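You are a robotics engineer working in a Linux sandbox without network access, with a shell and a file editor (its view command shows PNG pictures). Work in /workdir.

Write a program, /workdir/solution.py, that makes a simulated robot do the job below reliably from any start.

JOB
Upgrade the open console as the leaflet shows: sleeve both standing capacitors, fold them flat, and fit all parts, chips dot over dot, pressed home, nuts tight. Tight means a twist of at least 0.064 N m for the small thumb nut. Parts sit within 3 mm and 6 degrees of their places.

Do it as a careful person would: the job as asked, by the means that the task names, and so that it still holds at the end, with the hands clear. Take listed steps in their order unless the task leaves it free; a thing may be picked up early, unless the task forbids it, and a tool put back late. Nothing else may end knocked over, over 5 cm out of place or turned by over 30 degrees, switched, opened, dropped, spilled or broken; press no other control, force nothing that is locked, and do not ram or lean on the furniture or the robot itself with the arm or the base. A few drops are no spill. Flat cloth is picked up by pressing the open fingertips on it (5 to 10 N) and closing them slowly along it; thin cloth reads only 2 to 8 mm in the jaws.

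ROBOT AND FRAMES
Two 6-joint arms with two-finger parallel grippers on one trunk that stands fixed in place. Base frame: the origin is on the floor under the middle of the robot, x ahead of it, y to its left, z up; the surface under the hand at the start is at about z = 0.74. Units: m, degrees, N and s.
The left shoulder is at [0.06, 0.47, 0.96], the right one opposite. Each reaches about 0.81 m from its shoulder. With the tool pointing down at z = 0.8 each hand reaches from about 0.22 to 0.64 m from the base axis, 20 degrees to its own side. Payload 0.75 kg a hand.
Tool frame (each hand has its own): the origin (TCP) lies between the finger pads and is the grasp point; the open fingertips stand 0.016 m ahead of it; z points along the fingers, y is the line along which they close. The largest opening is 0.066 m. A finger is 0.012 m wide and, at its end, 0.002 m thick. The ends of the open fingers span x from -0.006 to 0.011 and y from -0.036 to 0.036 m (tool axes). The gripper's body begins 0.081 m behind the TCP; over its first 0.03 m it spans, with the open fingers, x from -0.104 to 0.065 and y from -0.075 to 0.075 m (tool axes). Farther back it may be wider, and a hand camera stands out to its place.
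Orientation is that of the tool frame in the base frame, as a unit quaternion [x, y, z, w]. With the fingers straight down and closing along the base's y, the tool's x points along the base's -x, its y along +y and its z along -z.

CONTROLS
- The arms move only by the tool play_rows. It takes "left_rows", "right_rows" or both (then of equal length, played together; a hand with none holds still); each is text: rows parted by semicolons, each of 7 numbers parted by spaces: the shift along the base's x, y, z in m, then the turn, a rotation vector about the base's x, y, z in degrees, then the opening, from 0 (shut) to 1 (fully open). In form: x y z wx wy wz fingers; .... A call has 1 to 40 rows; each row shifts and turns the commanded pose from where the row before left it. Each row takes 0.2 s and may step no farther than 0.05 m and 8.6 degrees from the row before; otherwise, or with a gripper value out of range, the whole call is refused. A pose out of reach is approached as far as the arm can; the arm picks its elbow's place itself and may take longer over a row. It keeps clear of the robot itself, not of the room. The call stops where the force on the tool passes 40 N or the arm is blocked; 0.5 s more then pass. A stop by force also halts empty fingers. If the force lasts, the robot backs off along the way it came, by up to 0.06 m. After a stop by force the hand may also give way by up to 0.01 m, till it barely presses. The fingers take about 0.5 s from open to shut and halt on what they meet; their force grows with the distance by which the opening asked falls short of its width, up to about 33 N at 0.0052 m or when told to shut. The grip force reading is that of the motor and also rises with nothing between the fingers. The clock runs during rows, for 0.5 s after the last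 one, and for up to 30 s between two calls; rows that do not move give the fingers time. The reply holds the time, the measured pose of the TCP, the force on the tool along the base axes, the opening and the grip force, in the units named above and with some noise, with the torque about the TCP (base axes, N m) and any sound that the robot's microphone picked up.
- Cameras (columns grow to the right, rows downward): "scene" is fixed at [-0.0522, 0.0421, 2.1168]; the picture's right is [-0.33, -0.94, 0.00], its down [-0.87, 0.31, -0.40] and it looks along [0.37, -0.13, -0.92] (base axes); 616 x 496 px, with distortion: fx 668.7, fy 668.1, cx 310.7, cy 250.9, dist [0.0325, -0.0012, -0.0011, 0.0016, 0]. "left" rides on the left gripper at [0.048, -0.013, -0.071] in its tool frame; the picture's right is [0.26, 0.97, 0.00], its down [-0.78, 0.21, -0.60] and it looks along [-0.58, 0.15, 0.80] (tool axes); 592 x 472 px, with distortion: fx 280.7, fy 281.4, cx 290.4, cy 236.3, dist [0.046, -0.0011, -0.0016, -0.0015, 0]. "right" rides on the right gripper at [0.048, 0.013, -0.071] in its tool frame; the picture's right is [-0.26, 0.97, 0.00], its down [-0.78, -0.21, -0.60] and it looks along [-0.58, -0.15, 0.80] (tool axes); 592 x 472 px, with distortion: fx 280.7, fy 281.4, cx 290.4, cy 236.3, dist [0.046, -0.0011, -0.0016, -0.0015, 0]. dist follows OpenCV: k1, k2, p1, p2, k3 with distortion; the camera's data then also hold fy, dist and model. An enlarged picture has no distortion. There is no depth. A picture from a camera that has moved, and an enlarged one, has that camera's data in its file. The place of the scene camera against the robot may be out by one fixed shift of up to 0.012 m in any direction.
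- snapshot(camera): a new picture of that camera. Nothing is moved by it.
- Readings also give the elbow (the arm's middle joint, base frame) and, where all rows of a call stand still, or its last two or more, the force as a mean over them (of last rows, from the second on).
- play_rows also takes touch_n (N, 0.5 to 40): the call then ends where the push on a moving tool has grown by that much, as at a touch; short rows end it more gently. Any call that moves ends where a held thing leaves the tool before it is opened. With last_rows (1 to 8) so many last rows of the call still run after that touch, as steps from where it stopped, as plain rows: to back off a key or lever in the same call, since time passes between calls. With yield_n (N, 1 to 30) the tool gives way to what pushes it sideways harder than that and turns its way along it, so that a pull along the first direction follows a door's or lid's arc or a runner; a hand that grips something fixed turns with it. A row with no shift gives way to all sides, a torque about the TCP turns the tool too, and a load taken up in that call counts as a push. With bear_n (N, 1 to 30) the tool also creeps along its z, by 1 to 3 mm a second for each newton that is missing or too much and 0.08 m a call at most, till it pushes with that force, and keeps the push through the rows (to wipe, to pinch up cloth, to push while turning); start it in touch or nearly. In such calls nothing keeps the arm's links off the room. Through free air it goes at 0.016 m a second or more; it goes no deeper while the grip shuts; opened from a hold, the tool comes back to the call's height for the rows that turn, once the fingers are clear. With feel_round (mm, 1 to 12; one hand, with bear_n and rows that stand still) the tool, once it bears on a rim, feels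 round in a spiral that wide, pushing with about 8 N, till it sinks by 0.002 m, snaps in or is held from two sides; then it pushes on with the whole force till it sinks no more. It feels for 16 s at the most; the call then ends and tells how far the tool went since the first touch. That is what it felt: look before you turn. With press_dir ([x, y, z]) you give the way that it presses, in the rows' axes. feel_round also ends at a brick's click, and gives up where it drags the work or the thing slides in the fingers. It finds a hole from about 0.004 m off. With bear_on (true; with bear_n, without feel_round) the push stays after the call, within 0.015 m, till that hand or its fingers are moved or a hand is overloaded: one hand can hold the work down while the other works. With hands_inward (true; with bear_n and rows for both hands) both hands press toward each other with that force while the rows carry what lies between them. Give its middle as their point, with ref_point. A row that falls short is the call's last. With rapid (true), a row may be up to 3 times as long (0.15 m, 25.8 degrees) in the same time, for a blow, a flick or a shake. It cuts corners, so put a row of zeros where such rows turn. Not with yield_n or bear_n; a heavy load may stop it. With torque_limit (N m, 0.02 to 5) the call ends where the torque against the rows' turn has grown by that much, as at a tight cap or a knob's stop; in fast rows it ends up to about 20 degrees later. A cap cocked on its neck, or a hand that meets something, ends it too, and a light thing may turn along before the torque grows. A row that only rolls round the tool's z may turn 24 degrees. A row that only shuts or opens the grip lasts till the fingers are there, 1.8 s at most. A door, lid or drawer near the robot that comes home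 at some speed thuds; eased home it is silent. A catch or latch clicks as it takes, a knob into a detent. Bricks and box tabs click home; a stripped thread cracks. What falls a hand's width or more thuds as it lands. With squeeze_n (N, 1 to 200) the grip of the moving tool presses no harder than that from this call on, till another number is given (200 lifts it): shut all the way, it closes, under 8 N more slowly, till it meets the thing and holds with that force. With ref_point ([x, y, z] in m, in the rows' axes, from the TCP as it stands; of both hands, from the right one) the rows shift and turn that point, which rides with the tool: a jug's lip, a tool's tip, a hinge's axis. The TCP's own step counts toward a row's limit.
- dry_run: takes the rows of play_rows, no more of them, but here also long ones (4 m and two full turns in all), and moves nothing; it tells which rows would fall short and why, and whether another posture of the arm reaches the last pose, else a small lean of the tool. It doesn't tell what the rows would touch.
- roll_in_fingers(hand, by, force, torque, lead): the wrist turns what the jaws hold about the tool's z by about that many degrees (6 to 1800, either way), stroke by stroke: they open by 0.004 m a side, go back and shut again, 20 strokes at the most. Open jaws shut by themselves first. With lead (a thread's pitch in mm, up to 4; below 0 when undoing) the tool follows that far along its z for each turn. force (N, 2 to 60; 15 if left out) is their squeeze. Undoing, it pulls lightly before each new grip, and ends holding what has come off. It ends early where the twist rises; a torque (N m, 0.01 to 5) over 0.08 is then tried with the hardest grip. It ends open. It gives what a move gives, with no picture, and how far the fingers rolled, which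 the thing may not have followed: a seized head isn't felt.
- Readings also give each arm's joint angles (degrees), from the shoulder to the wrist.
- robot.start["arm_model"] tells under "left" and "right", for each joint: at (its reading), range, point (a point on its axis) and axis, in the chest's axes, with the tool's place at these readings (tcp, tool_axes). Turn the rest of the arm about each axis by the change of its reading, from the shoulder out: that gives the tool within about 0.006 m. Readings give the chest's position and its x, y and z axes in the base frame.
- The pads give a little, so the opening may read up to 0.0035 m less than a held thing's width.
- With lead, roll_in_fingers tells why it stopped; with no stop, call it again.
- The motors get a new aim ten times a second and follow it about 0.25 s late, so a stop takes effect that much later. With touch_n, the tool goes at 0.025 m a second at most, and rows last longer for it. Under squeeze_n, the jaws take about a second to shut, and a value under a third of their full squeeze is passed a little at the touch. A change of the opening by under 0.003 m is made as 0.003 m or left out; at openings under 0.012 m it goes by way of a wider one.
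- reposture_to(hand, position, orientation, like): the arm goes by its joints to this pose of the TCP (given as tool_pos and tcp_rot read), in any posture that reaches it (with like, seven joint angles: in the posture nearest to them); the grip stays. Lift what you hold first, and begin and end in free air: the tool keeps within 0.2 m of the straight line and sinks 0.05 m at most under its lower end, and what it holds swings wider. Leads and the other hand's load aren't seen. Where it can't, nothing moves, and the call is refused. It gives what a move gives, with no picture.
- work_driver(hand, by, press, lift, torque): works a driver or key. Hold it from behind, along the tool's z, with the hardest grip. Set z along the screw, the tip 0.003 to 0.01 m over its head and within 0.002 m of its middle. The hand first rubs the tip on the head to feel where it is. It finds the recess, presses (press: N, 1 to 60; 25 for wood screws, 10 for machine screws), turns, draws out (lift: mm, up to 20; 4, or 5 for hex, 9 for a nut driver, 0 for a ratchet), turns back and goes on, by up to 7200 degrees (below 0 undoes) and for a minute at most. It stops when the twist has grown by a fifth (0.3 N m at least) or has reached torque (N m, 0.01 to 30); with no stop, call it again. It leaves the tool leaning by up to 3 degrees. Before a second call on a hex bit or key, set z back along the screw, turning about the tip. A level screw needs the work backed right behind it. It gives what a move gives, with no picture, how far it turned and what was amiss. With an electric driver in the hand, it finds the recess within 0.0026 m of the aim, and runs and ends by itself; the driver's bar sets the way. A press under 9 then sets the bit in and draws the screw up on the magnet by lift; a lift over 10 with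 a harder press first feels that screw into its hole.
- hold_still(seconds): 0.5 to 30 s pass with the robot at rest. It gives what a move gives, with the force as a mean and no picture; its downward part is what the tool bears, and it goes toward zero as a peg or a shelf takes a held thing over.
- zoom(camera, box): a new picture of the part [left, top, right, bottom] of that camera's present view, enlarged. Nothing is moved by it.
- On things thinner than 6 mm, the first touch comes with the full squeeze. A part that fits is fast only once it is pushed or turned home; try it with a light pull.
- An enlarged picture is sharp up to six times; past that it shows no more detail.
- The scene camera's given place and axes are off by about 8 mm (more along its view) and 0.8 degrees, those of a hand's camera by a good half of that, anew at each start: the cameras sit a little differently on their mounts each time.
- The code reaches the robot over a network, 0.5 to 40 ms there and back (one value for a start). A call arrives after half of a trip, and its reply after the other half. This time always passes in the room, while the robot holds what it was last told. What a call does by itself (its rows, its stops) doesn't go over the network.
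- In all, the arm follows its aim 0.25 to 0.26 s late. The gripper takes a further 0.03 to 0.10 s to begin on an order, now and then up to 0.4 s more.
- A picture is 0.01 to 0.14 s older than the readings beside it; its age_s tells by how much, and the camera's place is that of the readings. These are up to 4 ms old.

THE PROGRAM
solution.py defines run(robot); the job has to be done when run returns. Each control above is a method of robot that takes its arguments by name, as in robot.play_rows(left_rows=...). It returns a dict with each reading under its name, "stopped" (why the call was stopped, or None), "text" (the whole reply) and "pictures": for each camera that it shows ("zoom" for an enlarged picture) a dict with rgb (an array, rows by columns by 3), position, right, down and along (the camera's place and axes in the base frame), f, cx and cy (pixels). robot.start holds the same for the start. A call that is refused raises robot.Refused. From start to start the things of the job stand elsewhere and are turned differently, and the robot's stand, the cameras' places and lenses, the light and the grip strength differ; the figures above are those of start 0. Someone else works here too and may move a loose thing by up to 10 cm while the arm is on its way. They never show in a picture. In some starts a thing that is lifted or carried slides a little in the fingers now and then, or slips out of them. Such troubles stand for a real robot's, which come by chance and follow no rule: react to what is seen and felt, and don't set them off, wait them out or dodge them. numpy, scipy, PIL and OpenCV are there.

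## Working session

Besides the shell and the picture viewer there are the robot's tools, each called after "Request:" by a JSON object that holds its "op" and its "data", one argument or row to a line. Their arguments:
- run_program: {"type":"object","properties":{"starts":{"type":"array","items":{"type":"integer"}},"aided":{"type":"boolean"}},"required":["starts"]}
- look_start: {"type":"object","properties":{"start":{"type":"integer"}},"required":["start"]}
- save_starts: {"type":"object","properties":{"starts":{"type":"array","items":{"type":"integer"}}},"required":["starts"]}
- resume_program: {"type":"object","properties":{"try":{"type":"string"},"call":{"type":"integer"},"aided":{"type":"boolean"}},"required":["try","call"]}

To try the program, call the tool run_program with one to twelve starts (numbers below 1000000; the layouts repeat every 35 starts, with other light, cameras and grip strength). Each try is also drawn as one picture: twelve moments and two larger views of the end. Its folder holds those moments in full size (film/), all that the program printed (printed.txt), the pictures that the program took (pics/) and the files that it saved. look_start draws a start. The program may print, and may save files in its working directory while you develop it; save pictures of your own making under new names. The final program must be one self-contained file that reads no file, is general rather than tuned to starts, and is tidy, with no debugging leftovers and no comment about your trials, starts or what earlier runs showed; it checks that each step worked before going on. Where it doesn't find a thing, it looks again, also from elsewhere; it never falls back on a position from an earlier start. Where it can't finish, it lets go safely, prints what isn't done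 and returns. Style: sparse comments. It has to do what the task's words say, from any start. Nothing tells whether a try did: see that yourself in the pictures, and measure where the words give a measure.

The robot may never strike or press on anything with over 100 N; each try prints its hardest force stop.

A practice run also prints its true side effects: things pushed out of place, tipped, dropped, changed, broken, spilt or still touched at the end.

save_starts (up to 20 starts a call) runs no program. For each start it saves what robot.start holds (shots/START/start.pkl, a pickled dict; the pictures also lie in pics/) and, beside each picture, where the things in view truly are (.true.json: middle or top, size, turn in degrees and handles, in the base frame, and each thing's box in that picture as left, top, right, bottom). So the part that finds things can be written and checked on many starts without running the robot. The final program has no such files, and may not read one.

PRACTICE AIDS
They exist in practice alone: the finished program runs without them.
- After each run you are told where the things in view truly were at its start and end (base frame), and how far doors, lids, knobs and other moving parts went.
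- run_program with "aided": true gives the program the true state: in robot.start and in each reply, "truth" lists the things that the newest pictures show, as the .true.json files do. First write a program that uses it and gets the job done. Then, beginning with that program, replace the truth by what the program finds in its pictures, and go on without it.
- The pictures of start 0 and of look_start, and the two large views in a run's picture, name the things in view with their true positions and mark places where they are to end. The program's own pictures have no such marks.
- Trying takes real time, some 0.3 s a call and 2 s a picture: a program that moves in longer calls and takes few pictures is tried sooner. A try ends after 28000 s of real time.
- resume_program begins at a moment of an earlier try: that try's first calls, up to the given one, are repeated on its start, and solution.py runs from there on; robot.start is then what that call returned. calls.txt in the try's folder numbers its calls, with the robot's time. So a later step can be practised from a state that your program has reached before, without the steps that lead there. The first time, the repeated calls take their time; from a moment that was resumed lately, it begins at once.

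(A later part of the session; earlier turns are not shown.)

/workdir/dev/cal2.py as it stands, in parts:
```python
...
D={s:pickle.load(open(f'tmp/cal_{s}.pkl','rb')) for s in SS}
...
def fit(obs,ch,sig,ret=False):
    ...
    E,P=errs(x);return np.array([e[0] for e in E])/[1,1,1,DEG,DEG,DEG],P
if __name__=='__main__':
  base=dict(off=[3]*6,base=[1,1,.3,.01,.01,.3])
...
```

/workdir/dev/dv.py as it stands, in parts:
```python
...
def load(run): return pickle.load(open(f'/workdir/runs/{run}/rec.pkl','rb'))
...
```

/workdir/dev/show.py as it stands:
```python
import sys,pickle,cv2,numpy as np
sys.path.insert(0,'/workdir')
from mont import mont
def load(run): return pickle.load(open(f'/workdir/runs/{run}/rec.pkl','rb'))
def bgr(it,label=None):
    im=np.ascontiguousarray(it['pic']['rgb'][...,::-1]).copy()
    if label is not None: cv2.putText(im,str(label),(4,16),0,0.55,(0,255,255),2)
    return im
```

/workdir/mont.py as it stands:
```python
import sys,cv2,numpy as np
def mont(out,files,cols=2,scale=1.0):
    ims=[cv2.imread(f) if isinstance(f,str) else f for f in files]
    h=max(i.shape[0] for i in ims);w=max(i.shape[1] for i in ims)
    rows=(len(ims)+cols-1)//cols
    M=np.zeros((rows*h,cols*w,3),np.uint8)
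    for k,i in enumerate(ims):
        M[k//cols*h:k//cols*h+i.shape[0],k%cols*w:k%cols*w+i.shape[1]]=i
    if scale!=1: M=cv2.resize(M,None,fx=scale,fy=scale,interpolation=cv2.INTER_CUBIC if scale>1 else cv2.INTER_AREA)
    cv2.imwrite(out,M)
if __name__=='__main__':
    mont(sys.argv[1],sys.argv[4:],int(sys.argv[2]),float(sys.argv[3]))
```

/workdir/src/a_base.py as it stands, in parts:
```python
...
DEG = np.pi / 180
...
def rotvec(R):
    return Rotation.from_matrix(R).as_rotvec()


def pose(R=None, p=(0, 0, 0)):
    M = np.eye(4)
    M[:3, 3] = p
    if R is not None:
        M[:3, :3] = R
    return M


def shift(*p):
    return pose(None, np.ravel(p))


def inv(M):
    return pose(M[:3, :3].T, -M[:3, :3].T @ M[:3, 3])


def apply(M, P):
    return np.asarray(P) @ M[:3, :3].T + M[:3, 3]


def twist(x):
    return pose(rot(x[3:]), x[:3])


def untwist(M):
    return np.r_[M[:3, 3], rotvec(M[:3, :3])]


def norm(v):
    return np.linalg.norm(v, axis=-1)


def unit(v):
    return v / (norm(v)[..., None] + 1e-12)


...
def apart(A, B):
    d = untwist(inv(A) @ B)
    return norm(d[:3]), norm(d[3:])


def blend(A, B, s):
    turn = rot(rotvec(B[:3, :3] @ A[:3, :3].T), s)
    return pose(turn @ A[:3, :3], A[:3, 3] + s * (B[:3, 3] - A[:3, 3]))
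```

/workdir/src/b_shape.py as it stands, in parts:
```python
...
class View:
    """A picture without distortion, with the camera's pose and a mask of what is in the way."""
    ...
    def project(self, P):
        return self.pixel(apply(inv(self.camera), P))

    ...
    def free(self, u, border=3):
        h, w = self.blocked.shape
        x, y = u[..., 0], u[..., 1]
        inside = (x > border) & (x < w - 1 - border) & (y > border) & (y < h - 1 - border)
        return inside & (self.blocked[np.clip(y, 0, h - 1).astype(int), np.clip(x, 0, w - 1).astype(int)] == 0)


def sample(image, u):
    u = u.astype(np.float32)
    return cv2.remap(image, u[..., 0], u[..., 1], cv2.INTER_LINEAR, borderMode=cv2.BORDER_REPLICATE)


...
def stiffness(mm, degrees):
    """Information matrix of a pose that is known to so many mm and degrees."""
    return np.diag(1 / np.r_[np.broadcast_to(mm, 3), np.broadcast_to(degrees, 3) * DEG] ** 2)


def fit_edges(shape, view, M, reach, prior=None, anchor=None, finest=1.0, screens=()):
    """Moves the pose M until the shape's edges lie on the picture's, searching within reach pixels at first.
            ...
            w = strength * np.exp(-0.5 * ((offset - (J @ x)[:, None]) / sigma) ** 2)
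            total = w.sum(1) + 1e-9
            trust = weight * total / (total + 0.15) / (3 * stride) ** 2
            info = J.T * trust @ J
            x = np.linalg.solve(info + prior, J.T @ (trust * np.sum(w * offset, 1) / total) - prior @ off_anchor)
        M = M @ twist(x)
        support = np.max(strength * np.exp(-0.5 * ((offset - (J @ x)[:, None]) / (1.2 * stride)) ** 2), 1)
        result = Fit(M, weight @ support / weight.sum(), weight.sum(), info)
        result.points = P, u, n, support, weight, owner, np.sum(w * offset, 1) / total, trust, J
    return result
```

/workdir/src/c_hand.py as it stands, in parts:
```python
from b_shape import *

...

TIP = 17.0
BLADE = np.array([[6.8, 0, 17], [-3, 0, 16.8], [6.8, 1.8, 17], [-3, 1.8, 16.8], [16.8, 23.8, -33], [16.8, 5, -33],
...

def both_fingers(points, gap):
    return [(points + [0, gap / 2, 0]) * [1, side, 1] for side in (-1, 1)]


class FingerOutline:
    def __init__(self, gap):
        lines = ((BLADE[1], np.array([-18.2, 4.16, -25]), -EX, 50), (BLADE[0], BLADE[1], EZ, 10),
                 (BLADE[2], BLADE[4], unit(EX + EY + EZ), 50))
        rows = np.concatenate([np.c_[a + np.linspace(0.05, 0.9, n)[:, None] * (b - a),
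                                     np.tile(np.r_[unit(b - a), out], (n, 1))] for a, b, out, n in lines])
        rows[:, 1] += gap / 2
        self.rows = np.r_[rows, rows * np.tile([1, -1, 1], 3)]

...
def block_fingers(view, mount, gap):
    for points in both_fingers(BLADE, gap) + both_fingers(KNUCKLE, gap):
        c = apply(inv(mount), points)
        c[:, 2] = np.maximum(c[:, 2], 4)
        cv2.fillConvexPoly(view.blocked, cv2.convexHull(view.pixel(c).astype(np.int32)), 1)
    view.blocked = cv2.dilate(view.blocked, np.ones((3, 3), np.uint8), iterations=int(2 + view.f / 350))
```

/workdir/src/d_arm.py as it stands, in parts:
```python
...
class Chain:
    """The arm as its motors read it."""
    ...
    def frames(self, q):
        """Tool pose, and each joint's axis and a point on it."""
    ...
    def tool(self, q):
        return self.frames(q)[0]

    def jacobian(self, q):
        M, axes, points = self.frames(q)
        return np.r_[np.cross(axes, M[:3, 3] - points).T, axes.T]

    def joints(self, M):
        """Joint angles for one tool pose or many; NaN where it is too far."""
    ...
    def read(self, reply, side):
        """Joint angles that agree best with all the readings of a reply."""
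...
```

View /workdir/tmp/a.png

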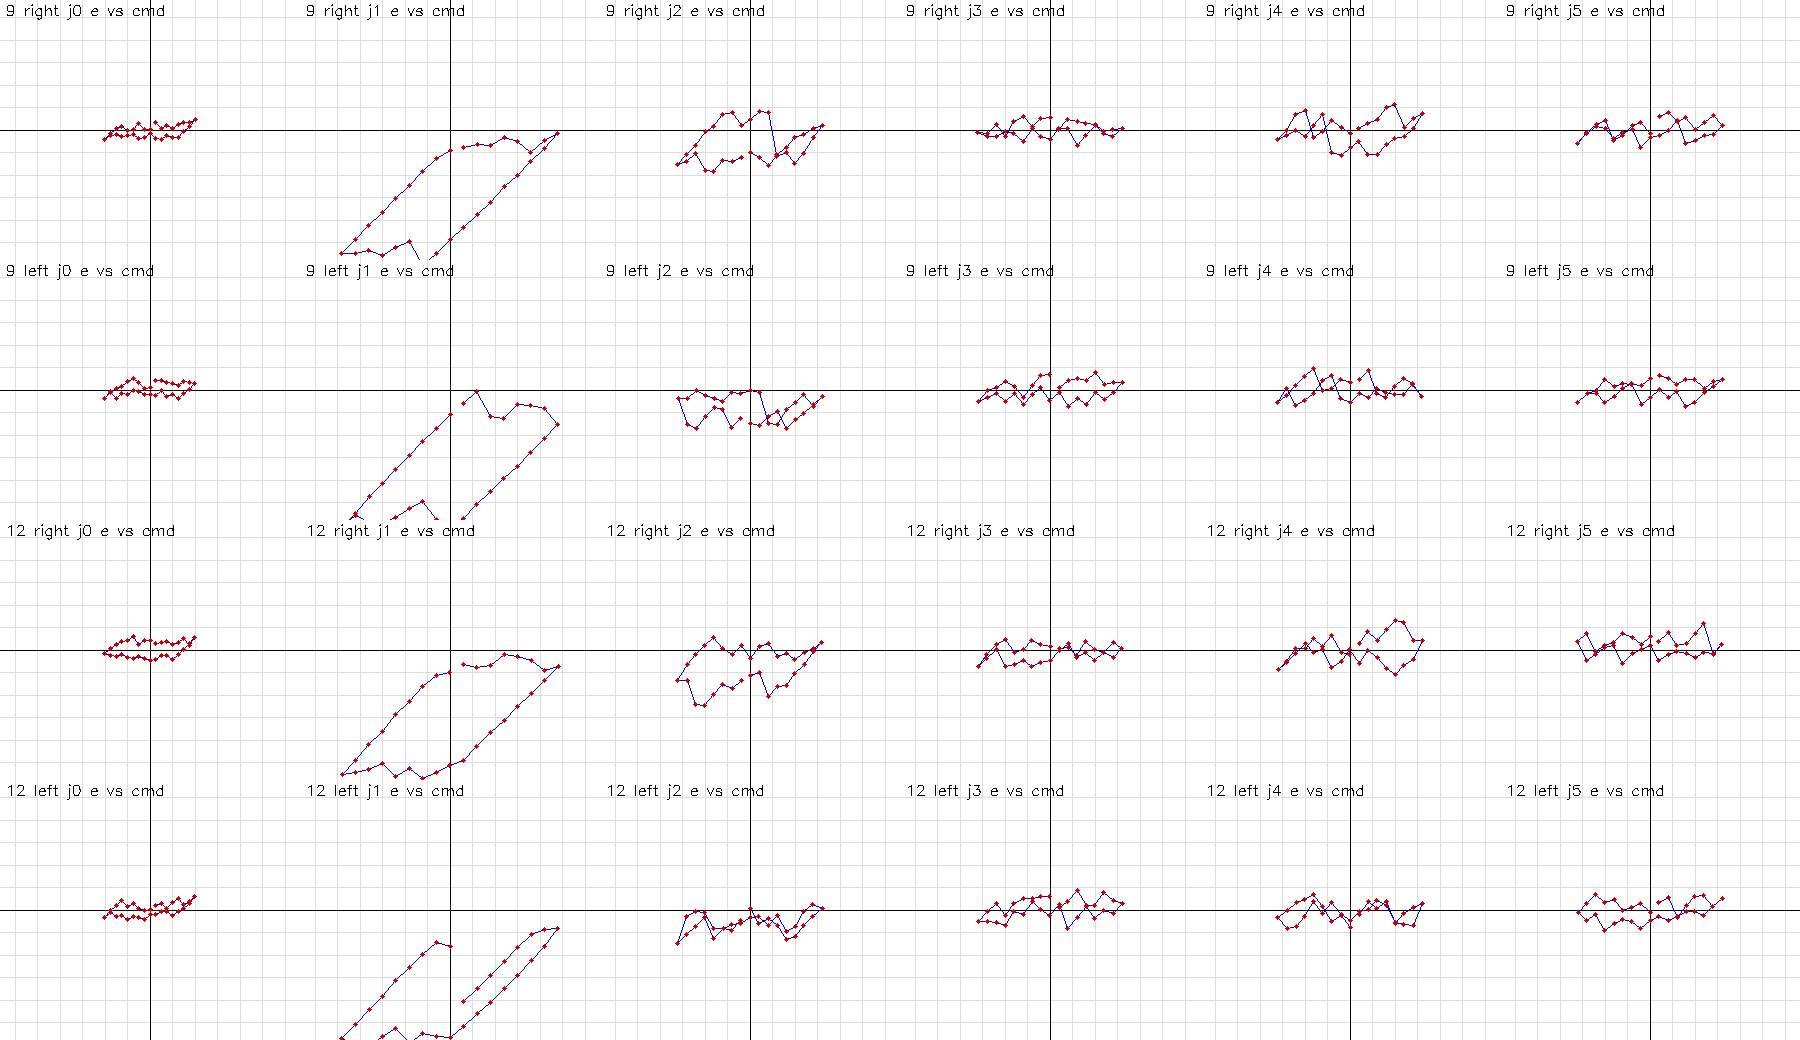

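```bash
cd /workdir && cat > dev/t5.py <<'E'
from dv import *
from d_arm import *
L=pickle.load(open(f'runs/006_start9/dyn.pkl','rb'));B=L[:len(L)//3]
st=pickle.load(open(f'tmp/cal_9.pkl','rb'))[1];ch=Chain(st,'right')
for i in range(4,36):
    A,C=ch.tool(B[i][2]),ch.tool(B[i][3])
    print((B[i][3]-B[i-1][3])/DEG,(B[i][2]-B[i][3])/DEG,A[:3,3]-C[:3,3],B[i][4]['right_force'])
E
python3 dev/t5.py
```

```text
[-0.04  0.3  -0.18  0.31  0.07 -0.06] [ 0.16 -0.39 -0.62  0.01  0.03  0.31] [1.94 3.74 6.56] [-11.3, -9.9, 0.0]
[ 0.25  0.24 -0.13 -0.02  0.08  0.12] [ 0.03 -0.33 -0.69  0.23  0.15  0.39] [2.08 3.35 6.37] [-9.6, -9.8, 0.1]
[ 0.06  0.31 -0.22  0.25  0.12  0.41] [ 0.1  -0.34 -0.67  0.19  0.23  0.18] [1.51 3.45 6.36] [-10.4, -9.9, 0.6]
[ 0.18  0.12  0.06  0.25 -0.06  0.1 ] [ 0.04 -0.16 -0.93  0.13  0.49  0.28] [2.04 3.   5.95] [-9.1, -9.3, 0.8]
[ 0.04  0.41 -0.24  0.22  0.12  0.47] [ 0.12 -0.26 -0.89  0.11  0.57  0.01] [1.4  3.33 6.74] [-8.3, -8.0, 1.3]
[ 0.08  0.53 -0.58  0.35  0.72  0.04] [ 0.16 -0.5  -0.51 -0.04  0.05  0.18] [1.73 3.44 6.95] [-10.6, -10.4, 0.2]
[ 0.12  0.04 -0.02  0.15  0.    0.04] [ 0.16 -0.24 -0.69  0.01  0.25  0.33] [1.4  3.4  5.52] [-8.9, -9.3, 0.0]
[ 0.07  0.15 -0.12  0.18  0.07  0.42] [ 0.22 -0.09 -0.77  0.03  0.37  0.11] [0.71 3.58 4.51] [-8.3, -7.5, 1.0]
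[ 0.01  0.02 -0.03 -0.02  0.14  0.01] [ 0.09 -0.4  -0.54 -0.15  0.03 -0.1 ] [2.46 2.68 6.22] [-10.5, -9.4, 0.4]
[ 0.   -0.    0.   -0.27 -0.02 -0.17] [-0.04 -0.7  -0.34 -0.08 -0.15 -0.13] [3.27 2.14 7.95] [-10.2, -10.2, -0.2]
[ 0.    0.01 -0.12 -0.37 -0.16 -0.1 ] [-0.17 -1.01 -0.02  0.09 -0.19 -0.22] [3.01 1.11 9.26] [5.8, 5.6, 1.4]
[-0.13 -0.05  0.09  0.01 -0.08 -0.11] [-0.16 -1.26  0.09 -0.12 -0.31 -0.31] [ 3.71  0.87 10.97] [1.2, 1.4, 0.8]
[-0.16  0.05 -0.05  0.03  0.02 -0.72] [-0.12 -1.61  0.34 -0.35 -0.53  0.21] [ 4.12  0.64 12.94] [0.6, 1.5, -0.7]
[-0.03 -0.02  0.15 -0.57 -0.18  0.02] [-0.21 -1.89  0.39  0.02 -0.56 -0.01] [ 4.13  1.21 15.24] [7.4, 6.3, 0.1]
[-0.16 -0.01  0.49 -0.22 -0.49 -0.09] [-0.18 -2.17  0.1   0.04 -0.27 -0.12] [ 4.74  2.26 19.29] [10.1, 9.1, -0.6]
[-0.22 -0.03  0.06  0.05 -0.07 -0.16] [-0.09 -2.44  0.24 -0.21 -0.39 -0.16] [ 4.91  2.41 21.08] [3.2, 3.7, -2.5]
[-0.04  0.    0.01 -0.27 -0.03  0.02] [-0.17 -2.75  0.42 -0.14 -0.56 -0.38] [ 5.41  2.15 22.92] [7.4, 6.4, -2.3]
[-0.11 -0.01  0.22 -0.38 -0.27 -0.58] [-0.18 -3.04  0.4   0.04 -0.49  0.  ] [ 5.42  2.84 25.7 ] [9.6, 9.6, -2.9]
[-0.2  -0.86  1.15  0.09 -1.04 -0.15] [-0.11 -2.48 -0.56 -0.25  0.34 -0.05] [ 6.3   3.21 25.31] [12.4, 11.2, -2.6]
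[-0.12 -0.18  0.03 -0.38  0.04 -0.05] [-0.11 -2.6  -0.39 -0.07  0.1  -0.19] [ 6.05  3.68 25.61] [8.3, 7.3, -4.0]
[-0.09 -0.11 -0.03 -0.24  0.04 -0.43] [-0.14 -2.8  -0.16 -0.04 -0.14  0.03] [ 6.12  3.49 26.22] [5.6, 5.4, -4.9]
[-0.17 -0.42  0.15 -0.1  -0.34 -0.23] [-0.1  -2.68 -0.1  -0.14 -0.01  0.07] [ 5.25  2.8  24.93] [12.3, 10.9, -3.3]
[-0.1  -0.24  0.07 -0.2  -0.09 -0.06] [-0.13 -2.73  0.03 -0.14 -0.11 -0.08] [ 5.22  2.39 24.84] [11.8, 11.0, -2.4]
[-0.05 -0.28  0.14 -0.28 -0.1   0.02] [-0.2  -2.75  0.09 -0.06 -0.22 -0.3 ] [ 5.48  2.04 24.71] [11.2, 10.3, -2.1]
[ 0.   -0.01  0.06  0.21 -0.02 -0.03] [-0.08 -2.44 -0.17 -0.07 -0.   -0.07] [ 4.81  2.91 23.13] [6.5, 6.5, -2.4]
[ 0.   -0.02  0.16  0.   -0.14  0.  ] [ 0.04 -2.12 -0.53  0.13  0.34  0.13] [ 3.76  4.32 21.92] [12.0, 9.5, -1.2]
[0.09 0.01 0.02 0.47 0.11 0.12] [ 0.08 -1.83 -0.75 -0.14  0.43  0.21] [ 4.38  4.14 20.34] [-1.3, -2.4, -3.2]
[ 0.21 -0.   -0.46 -0.14  0.79  0.64] [-0.01 -1.53 -0.49  0.2  -0.16 -0.23] [ 4.18  4.47 16.31] [-6.4, -5.2, -2.7]
[ 0.1   0.01 -0.09  0.1   0.07  0.09] [ 0.02 -1.24 -0.6   0.3  -0.02 -0.12] [ 3.48  4.6  14.21] [-1.8, -1.9, 0.2]
[ 0.01 -0.02 -0.01  0.42 -0.05 -0.01] [ 0.14 -0.92 -0.79  0.08  0.22  0.09] [ 2.89  4.59 12.29] [-4.7, -4.1, 0.6]
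[ 0.26  0.   -0.39  0.02  0.36  0.11] [ 0.   -0.63 -0.61  0.27  0.07  0.18] [2.51 3.47 8.68] [-10.1, -9.4, -0.2]
[ 0.12  0.13 -0.3   0.19  0.33  0.45] [ 0.01 -0.46 -0.5   0.27 -0.07 -0.07] [2.18 3.23 6.64] [-7.5, -7.3, 1.4]
```

```bash
cd /workdir && cat > dev/t5.py <<'E'
from dv import *
from d_arm import *
for s in (9,12):
  L=pickle.load(open(f'runs/006_start{s}/dyn.pkl','rb'));n=len(L)//3
  st=pickle.load(open(f'tmp/cal_{s}.pkl','rb'))[1]
  for b in range(3):
    B=L[b*n:(b+1)*n];h=B[0][0];ch=Chain(st,h)
    T=[];E=[]
    for r in B:
        J=ch.jacobian(r[3]);w=np.r_[np.array(r[4][h+'_force'])/1000,r[4][h+'_ft_torque']]
        T.append(J.T@w);E.append((r[2]-r[3])/DEG)
    T,E=np.array(T),np.array(E)
    print(s,h,'slope Nm/deg',np.array([np.polyfit(E[:,j],T[:,j],1)[0] for j in range(6)]),'icpt',np.array([np.polyfit(E[:,j],T[:,j],1)[1] for j in range(6)]),'range',T.min(0),T.max(0))
    if s==9 and b==0:
        for i in range(4,36): print(E[i],T[i])
E
python3 dev/t5.py
```

```text
9 right slope Nm/deg [-0.58  0.29 -5.96 -0.24 -2.02 -0.07] icpt [ 0.02  0.79 -1.73 -0.   -0.15 -0.  ] range [-0.47 -1.43 -4.15 -0.24 -3.43 -0.07] [0.73 2.09 4.25 0.2  2.89 0.08]
[ 0.16 -0.39 -0.62  0.01  0.03  0.31] [ 0.11  1.46  4.25 -0.01  2.69 -0.01]
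[ 0.03 -0.33 -0.69  0.23  0.15  0.39] [-0.38  1.54  4.09 -0.22  2.68 -0.04]
[ 0.1  -0.34 -0.67  0.19  0.23  0.18] [-0.1   1.11  3.89 -0.14  2.55 -0.06]
[ 0.04 -0.16 -0.93  0.13  0.49  0.28] [-0.31  0.94  3.52 -0.24  2.36 -0.04]
[ 0.12 -0.26 -0.89  0.11  0.57  0.01] [-0.07  0.56  2.97 -0.15  2.1  -0.06]
[ 0.16 -0.5  -0.51 -0.04  0.05  0.18] [-0.18  1.49  4.2  -0.18  2.67 -0.02]
[ 0.16 -0.24 -0.69  0.01  0.25  0.33] [-0.3   1.48  3.77 -0.22  2.4  -0.06]
[ 0.22 -0.09 -0.77  0.03  0.37  0.11] [ 0.17  0.7   2.94 -0.06  2.03 -0.05]
[ 0.09 -0.4  -0.54 -0.15  0.03 -0.1 ] [ 0.19  1.31  3.92 -0.05  2.52 -0.01]
[-0.04 -0.7  -0.34 -0.08 -0.15 -0.13] [-0.31  1.64  4.16 -0.08  2.56  0.06]
[-0.17 -1.01 -0.02  0.09 -0.19 -0.22] [ 0.09 -1.43 -2.51  0.01 -1.26 -0.01]
[-0.16 -1.26  0.09 -0.12 -0.31 -0.31] [ 0.09 -0.62 -0.74  0.01 -0.33  0.02]
[-0.12 -1.61  0.34 -0.35 -0.53  0.21] [ 0.35  0.19 -0.24  0.14 -0.28  0.01]
[-0.21 -1.89  0.39  0.02 -0.56 -0.01] [-0.22 -1.02 -2.73 -0.   -1.66  0.03]
[-0.18 -2.17  0.1   0.04 -0.27 -0.12] [-0.05 -1.16 -3.73  0.07 -2.41  0.02]
[-0.09 -2.44  0.24 -0.21 -0.39 -0.16] [ 0.27  0.58 -0.91  0.16 -1.07  0.04]
[-0.17 -2.75  0.42 -0.14 -0.56 -0.38] [-0.14  0.04 -2.27  0.02 -1.84  0.04]
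[-0.18 -3.04  0.4   0.04 -0.49  0.  ] [ 0.33 -0.01 -3.15  0.2  -2.45  0.08]
[-0.11 -2.48 -0.56 -0.25  0.34 -0.05] [ 0.06 -0.47 -4.15  0.04 -3.    0.03]
[-0.11 -2.6  -0.39 -0.07  0.1  -0.19] [ 0.02  0.63 -2.37  0.02 -2.25 -0.01]
[-0.14 -2.8  -0.16 -0.04 -0.14  0.03] [ 0.17  1.45 -1.17  0.14 -1.68  0.03]
[-0.1  -2.68 -0.1  -0.14 -0.01  0.07] [ 0.08 -0.04 -3.88 -0.01 -3.01  0.02]
[-0.13 -2.73  0.03 -0.14 -0.11 -0.08] [ 0.31 -0.53 -4.11  0.14 -3.03  0.02]
[-0.2  -2.75  0.09 -0.06 -0.22 -0.3 ] [ 0.24 -0.58 -3.94  0.11 -2.88  0.04]
[-0.08 -2.44 -0.17 -0.07 -0.   -0.07] [ 0.37  0.24 -2.06  0.09 -1.74 -0.01]
[ 0.04 -2.12 -0.53  0.13  0.34  0.13] [-0.28 -0.94 -4.1  -0.22 -2.77 -0.05]
[ 0.08 -1.83 -0.75 -0.14  0.43  0.21] [-0.47  1.67  1.37 -0.15  0.2  -0.03]
[-0.01 -1.53 -0.49  0.2  -0.16 -0.23] [ 0.19  2.09  2.98 -0.01  1.35 -0.03]
[ 0.02 -1.24 -0.6   0.3  -0.02 -0.12] [-0.11  0.4   0.93 -0.08  0.71 -0.02]
[ 0.14 -0.92 -0.79  0.08  0.22  0.09] [ 0.05  0.56  1.87 -0.02  1.37 -0.04]
[ 0.   -0.63 -0.61  0.27  0.07  0.18] [-0.13  1.4   3.93 -0.1   2.43 -0.04]
[ 0.01 -0.46 -0.5   0.27 -0.07 -0.07] [-0.2   0.45  2.75 -0.13  2.06 -0.03]
9 right slope Nm/deg [-0.69 -0.5  -4.6  -0.22  1.45 -0.02] icpt [ 0.03 -0.19 -1.65  0.   -0.32 -0.01] range [-0.57 -1.55 -3.13 -0.25 -1.8  -0.09] [0.73 2.04 3.77 0.3  1.8  0.1 ]
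9 left slope Nm/deg [-0.96 -0.61 -2.62 -0.48 -0.84 -0.13] icpt [ 0.05 -0.48 -1.27  0.    0.06  0.  ] range [-0.75 -2.13 -4.7  -0.34 -3.87 -0.07] [0.83 2.8  4.88 0.35 3.45 0.07]
12 right slope Nm/deg [-1.1   0.22 -6.08 -0.38 -0.21 -0.07] icpt [ 0.04  0.68 -2.1  -0.03 -0.22  0.01] range [-0.83 -2.4  -4.63 -0.38 -3.51 -0.09] [0.93 2.14 4.56 0.42 3.04 0.08]
12 right slope Nm/deg [-1.   -0.5  -5.55 -0.24  2.18 -0.03] icpt [-0.04 -0.16 -1.33  0.01 -0.13  0.  ] range [-0.76 -1.72 -3.49 -0.24 -1.94 -0.11] [0.57 2.3  3.58 0.26 1.66 0.09]
12 left slope Nm/deg [-0.69 -0.43 -1.33 -0.29 -0.71 -0.08] icpt [ 0.04 -0.68 -0.95  0.01 -0.55 -0.  ] range [-0.93 -2.29 -4.66 -0.36 -3.85 -0.07] [0.89 2.97 4.51 0.37 3.29 0.07]
```

```bash
cd /workdir
cat > dev/coll.py <<'E'
# collect all part close-ups with calibrated cameras -> tmp/parts.pkl (jpg-free, only zooms)
from dv import *
from d_arm import *
import cal2
mo=pickle.load(open('tmp/mounts.pkl','rb'))
out=[];sur=[]
for s in cal2.SS:
    R=load(f'005_start{s}')
    for h in ('left','right'):
        ch=Chain(R[0]['start'],h)
        obs=[o for o in cal2.D[s][0] if o['h']==h and o['score']>0.65]
        e,P=cal2.fit(obs,ch,dict(off=[3]*6,base=[1,1,.3,.01,.01,.3],mount=[2,2,2,.5,.5,.5]))
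        sc=[1,1,1,DEG,DEG,DEG]
        for it in R:
            if it['cam']!=h or not('thing' in it or it['tag']=='survey'): continue
            T=shift(ch.shoulder)@twist(P['base']*sc)@shift(-ch.shoulder)@ch.tool(ch.read(it['r'],h)+P['off']*DEG)@twist(P['mount']*sc)
            d=dict(s=s,h=h,pic=it['pic'],cam=T@mo[s,h],mount=shift(1.52,.1,-1)@mo[s,h],thing=it.get('thing'),things=R[0]['things'])
            (out if 'thing' in it else sur).append(d)
pickle.dump(out,open('tmp/parts.pkl','wb'));pickle.dump(sur,open('tmp/survey.pkl','wb'))
from collections import Counter
print(Counter(d['thing']['name'] for d in out),len(sur))
E
OMP_NUM_THREADS=1 python3 dev/coll.py; cat > dev/look.py <<'E'
from dv import *
import sys
def crop(d,size,px=300):
    v=View(d['pic'],d['cam']);X=np.array(d['thing']['centre'])*1000;u=v.project(X);k=px/(size*v.f/norm(X-v.camera[:3,3]))
    im=cv2.warpAffine(v.rgb[...,::-1],np.array([[k,0,px/2-k*u[0]],[0,k,px/2-k*u[1]]]),(px,px),flags=cv2.INTER_CUBIC)
    return (255*(im/255.)**.7).astype(np.uint8)
if __name__=='__main__':
    P=pickle.load(open('tmp/parts.pkl','rb'));ims=[]
    for i,d in enumerate(P):
        if any(k in d['thing']['name'] for k in sys.argv[1].split(',')):
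            im=crop(d,float(sys.argv[2]),int(sys.argv[3]));cv2.putText(im,f"{i} {d['thing'].get('tilt','')}",(3,14),0,.5,(0,255,255),2);ims.append(im)
    print(d['thing']);mont('tmp/a.png',ims[:40],int(sys.argv[4]),1)
E
python3 dev/look.py chip 62 220 8
```

```text
Counter({'upgrade card': 14, 'modulator lid': 4, 'static memory chip': 2, 'heat sink': 2, 'jack block': 2}) 135
{'name': 'upgrade card', 'centre': [0.485, -0.293, 0.759], 'size': [0.108, 0.04, 0.016], 'yaw': 15.0, 'tilt': 9, 'foot_top_z': [0.743, 0.776]}
```

View /workdir/tmp/a.png

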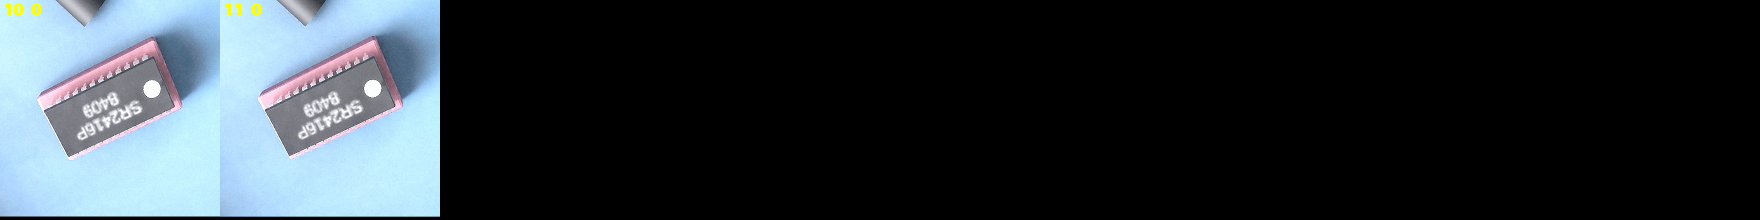

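```bash
cd /workdir && cat > dev/mos.py <<'E'
from dv import *
from c_hand import *
S=pickle.load(open('tmp/survey.pkl','rb'));ims=[]
xs=np.arange(740,200,-1.);ys=np.arange(440,-600,-1.)
G=np.stack(np.broadcast_arrays(xs[:,None],ys[None],745.),-1)
for s in (0,4,16,10):
    acc=np.zeros(G.shape);best=np.zeros(G.shape[:2])
    for d in S:
        if d['s']!=s: continue
        v=View(d['pic'],d['cam']);block_fingers(v,d['mount'],66);u=v.project(G)
        w=v.free(u)*unit(v.camera[:3,3]-G)[...,2]
        k=w>best;acc[k]=sample(v.rgb,u)[k];best[k]=w[k]
    im=acc[...,::-1].astype(np.uint8).copy()
    for x in range(200,741,100): cv2.putText(im,str(x),(0,int(740-x)+4),0,.4,(0,255,255));cv2.line(im,(25,740-x),(35,740-x),(0,255,255))
    for y in range(-500,401,100): cv2.putText(im,str(y),(440-y,12),0,.4,(0,255,255));cv2.line(im,(440-y,0),(440-y,20),(0,255,255))
    ims.append(im)
mont('tmp/a.png',ims,2,.9)
E
python3 dev/mos.py
```

```text
(no output)
```

View /workdir/tmp/a.png

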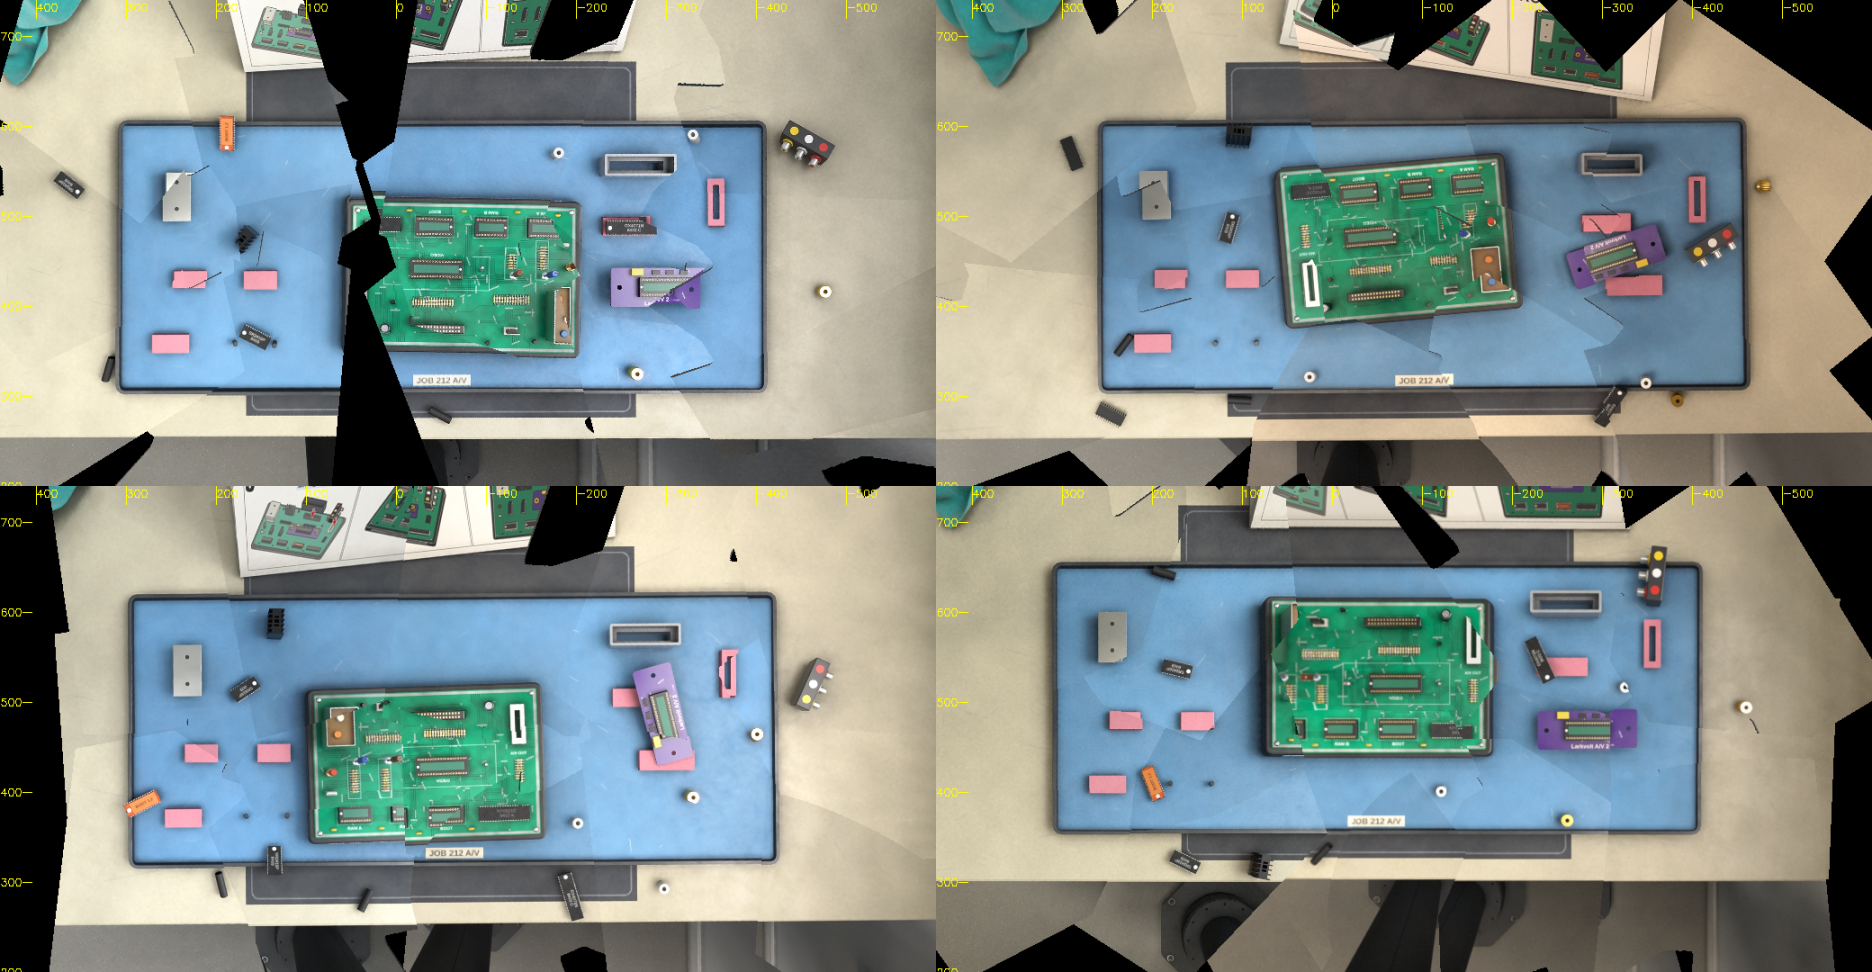

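```bash
cd /workdir
python3 - <<'E'
import re
p='/workdir/src/c_hand.py';s=open(p).read()
s=s[:s.index('TIP = 17.0')]+'''TIP = 16.0
BLADE = np.array([[8.3, 0, 16], [-1.5, 0, 15.8], [8.3, 1.8, 16], [-1.5, 1.8, 15.8], [18.3, 23.8, -34], [18.3, 5, -34],
                  [-30.1, 7.9, -63], [-30.1, 30, -63]])
KNUCKLE = np.array([[18, 4.5, -34], [18, 24, -34], [23.5, 5.5, -40], [23.5, 30, -40], [28.5, 6.5, -48],
                    [28.5, 36, -48], [30.5, 7, -56], [30.5, 40, -56], [28.5, 8, -71], [28.5, 40, -71],
                    [-30.1, 7.9, -63], [-30.1, 40, -63]])
'''+s[s.index('\n\ndef both_fingers'):]
s=s.replace('[-18.2, 4.16, -25]','[-16.7, 4.16, -26]')
open(p,'w').write(s)
p='/workdir/src/c_models.py';s=open(p).read().replace('from b_shape import','from c_hand import');open(p,'w').write(s)
p='/workdir/src/b_shape.py';s=open(p).read().replace("trust, J\n","trust, J  #dev\n");open(p,'w').write(s)
p='/workdir/src/d_arm.py';s=open(p).read()
s+='''

LOWEST = np.array([-100, -60, 34, -115, 14, -165]) * DEG
HIGHEST = np.array([100, 66, 150, 115, 118, 165]) * DEG
SAG = np.array([0, -1.4, -0.25, 0, 0, 0]) * DEG
SLACK = np.array([0.11, 1.1, 0.3, 0.08, 0.08, 0.08]) * DEG
GIVE = np.array([0.6, 0.55, 0.45, 0.9, 1.2, 2.0]) * DEG / 1000
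JAWS = 66.0


class Trouble(Exception):
    """A step that did not go as planned."""


class Arm:
    """One arm: moves it in spite of friction, and learns from pictures where it truly is."""

    def __init__(self, robot, side):
        self.robot, self.side = robot, side
        self.chain = Chain(robot.start, side)
        self.offsets, self.base, self.sightings = np.zeros(6), np.eye(4), []
        self.note(robot.start)
        self.mount = inv(self.chain.tool(self.q)) @ camera_pose(robot.start['pictures'][side])
        self.opening, self.squeeze = JAWS, None
        self.lose_aim()

    def note(self, reply):
        self.reply, self.q = reply, self.chain.read(reply, self.side)
        self.gap = reply[self.side + '_finger_gap'] * 1000
        self.force = np.array(reply[self.side + '_force'])

    def lose_aim(self):
        self.aim, self.goal = self.chain.tool(self.q), self.q.copy()
        self.bias, self.slack = SAG.copy(), np.zeros(6)

    def tool_at(self, q):
        return self.base @ self.chain.tool(q + self.offsets)

    @property
    def tool(self):
        return self.tool_at(self.q)

    def solve(self, M):
        return self.chain.joints(inv(self.base) @ M) - self.offsets

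    def reaches(self, q, spare=0.0):
        return np.all((q > LOWEST + spare) & (q < HIGHEST - spare), -1)

    def repose(self, q):
        """Goes to a pose in free air in a way that makes the commanded pose known."""
        M = self.chain.tool(q)
        like = np.insert(q * [self.chain.sign, 1, 1, self.chain.sign, 1, self.chain.sign], 2, 0) / DEG
        self.note(self.robot.reposture_to(hand=self.side, position=list(M[:3, 3] / 1000), like=list(like),
                                          orientation=list(Rotation.from_matrix(M[:3, :3]).as_quat())))
        self.lose_aim()
        if not self.reply['stopped']:
            self.aim, self.slack = M, np.clip((q - self.q - SAG) / SLACK, -1, 1)

    def send(self, aims, pace=1.0, rest=0, **options):
        """Plays rows through the commanded poses; pace is the share of the longest allowed row."""
        rows = []
        for M in aims:
            move, turn = M[:3, 3] - self.aim[:3, 3], rotvec(M[:3, :3] @ self.aim[:3, :3].T) / DEG
            n = int(max(norm(move) / 49, norm(turn) / 8.5) / pace) + 1
            rows += [np.r_[move / 1000, turn] / n] * n
            self.aim = M
        rows += [np.zeros(6)] * rest
        for first in range(0, len(rows), 40):
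            text = ';'.join(' '.join(f'{v:.6f}' for v in (*row, self.opening / JAWS)) for row in rows[first:first + 40])
            self.note(self.robot.play_rows(**{self.side + '_rows': text}, **options))
            if self.reply['stopped']:
                self.lose_aim()
                raise Trouble(self.reply['stopped'])

    def through(self, qs, pace=1.0, rest=1, learn=True):
        """Moves through joint poses, leading each joint by its friction."""
        aims, first = [], self.goal
        for q in qs:
            way = np.clip((q - self.goal) / (0.1 * DEG), -1, 1)
            self.slack = self.slack + np.abs(way) * (np.sign(way) - self.slack)
            self.goal = q
            aims.append(self.chain.tool(q + self.bias + SLACK * self.slack))
        self.send(aims, pace, rest)
        if learn:
            spread = np.linalg.inv(self.chain.jacobian(self.q)) * np.repeat([0.15, 0.2 * DEG], 3)
            doubt = np.diag((np.array([0.08, 0.25, 0.15, 0.08, 0.08, 0.08]) * DEG) ** 2
                            + min(norm(self.goal - first) * 0.02, 0.5 * DEG) ** 2)
            error = doubt @ np.linalg.solve(doubt + spread @ spread.T, self.q - self.goal)
            self.goal = self.goal + error
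            self.bias = np.clip(self.bias - error, SAG - 1.5 * DEG, SAG + 1.5 * DEG)

    def line(self, M, step=12.0, **how):
        """Moves the tool along a straight line."""
        here = self.tool_at(self.goal)
        far, turn = apart(here, M)
        n = int(max(far / step, turn / (6 * DEG))) + 1
        qs = self.solve(np.array([blend(here, M, (k + 1) / n) for k in range(n)]))
        if not np.all(self.reaches(qs, -3.5 * DEG)):
            raise Trouble('out of reach')
        self.through(qs, **how)

    def grip(self, opening, squeeze=None):
        self.opening = float(np.clip(opening, 0, JAWS))
        self.send([], rest=1, **({'squeeze_n': squeeze} if squeeze else {}))

    def push(self, force, at=None, rest=1):
        """Adds a force, in the world's axes, to what holds the tool at its goal."""
        M, axes, points = self.chain.frames(self.goal)
        at = M[:3, 3] if at is None else apply(M, at)
        torque = np.cross(axes, at - points) @ (self.base[:3, :3].T @ force)
        self.send([self.chain.tool(self.goal + self.bias + SLACK * self.slack + GIVE * torque)], 0.3, rest)

    def look(self, box=(0, 0, 592, 472)):
        self.note(self.robot.hold_still(seconds=0.5))
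        picture = self.robot.zoom(camera=self.side, box=[int(round(v)) for v in box])['pictures']['zoom']
        view = View(picture, self.tool @ self.mount)
        block_fingers(view, self.mount, self.gap)
        return view

    def look_at(self, point, size):
        """An enlarged picture that is about size wide at the point."""
        lens = self.robot.start['pictures'][self.side]
        height, width = lens['rgb'].shape[:2]
        c = apply(inv(self.tool @ self.mount), point)
        u = c[:2] / max(c[2], 1) * lens['f'] + [lens['cx'], lens['cy']]
        share = np.clip(size * lens['f'] / max(c[2], 1) / height, 1 / 6, 1)
        extent = share * np.array([width, height])
        corner = np.clip(u - extent / 2, 0, [width, height] - extent)
        return self.look(np.r_[corner, corner + extent])

    def find_mount(self):
        """Measures where the camera sits on the hand from the outline of the fingers."""
        shots = []
        for opening in (22, JAWS):
            self.grip(opening)
            view = self.look()
            view.blocked[:] = 0
            view.camera = self.mount
            shots.append((FingerOutline(self.gap), view))
        best = None
        for depth in (0, -7, 7):
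            M = shift(self.mount[:3, 2] * depth)
            for reach in (30, 8):
                prior, scores = stiffness(6, 0.5), []
                for outline, view in shots:
                    fit = fit_edges(outline, view, M, reach, prior, M if scores else np.eye(4))
                    M, prior = fit.pose, prior + fit.info
                    scores.append(fit.score)
            if best is None or sum(scores) > best[0]:
                best = sum(scores), M
        if best[0] > 1.2:
            self.mount = inv(best[1]) @ self.mount
        return best[0] > 1.2

    def learn(self, tool, info):
        """Takes in a true tool pose, with its information in the tool's axes, for the present readings."""
        self.sightings.append((self.q, tool, info))
        prior = np.r_[np.array([1.2, 0.7, 0.9, 3, 2, 3]) * DEG, 60, 60, 1.5, np.array([0.15, 0.15, 10]) * DEG] ** -2
        about = shift(450, 0, 750)
        x = np.r_[self.offsets, untwist(inv(about) @ self.base @ about)]
        for _ in range(4):
            A, b = np.diag(prior), -prior * x
            for q, true, weight in self.sightings:
                M = self.tool_at(q)
                back = np.kron(np.eye(2), M[:3, :3].T)
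                moved = np.eye(6)
                moved[:3, 3:] = np.cross(np.eye(3), M[:3, 3] - about[:3, 3]).T
                turned = np.kron(np.eye(2), self.base[:3, :3]) @ self.chain.jacobian(q + self.offsets)
                J, miss = back @ np.c_[turned, moved], untwist(inv(M) @ true)
                weight = weight / (1 + (miss @ weight @ miss / 40 if len(self.sightings) > 3 else 0))
                A, b = A + J.T @ weight @ J, b + J.T @ weight @ miss
            x = x + np.linalg.solve(A, b)
            self.offsets, self.base = x[:6], about @ twist(x[6:]) @ inv(about)


def camera_pose(picture):
    u, _, v = np.linalg.svd(np.array([picture['right'], picture['down'], picture['along']]).T)
    return pose(u @ v, np.array(picture['position']) * 1000)


def carried(info, X):
    """The information on a pose M, restated for the pose M X."""
    A = np.kron(np.eye(2), X[:3, :3])
    A[:3, 3:] = np.cross(X[:3, 3], X[:3, :3].T).T
    return A.T @ info @ A
'''
open(p,'w').write(s)
E
cat > dev/t4.py <<'E'
from dv import *
from show import bgr
ims=[]
for s in (0,4,6,9,12,19):
    R=load(f'005_start{s}')
    for it in R:
        if it['tag']=='hand': ims.append((255*(bgr(it)/255.)**.7).astype(np.uint8))
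mont('tmp/a.png',ims,4,.6)
E
python3 dev/t4.py
```

```text
(no output)
```

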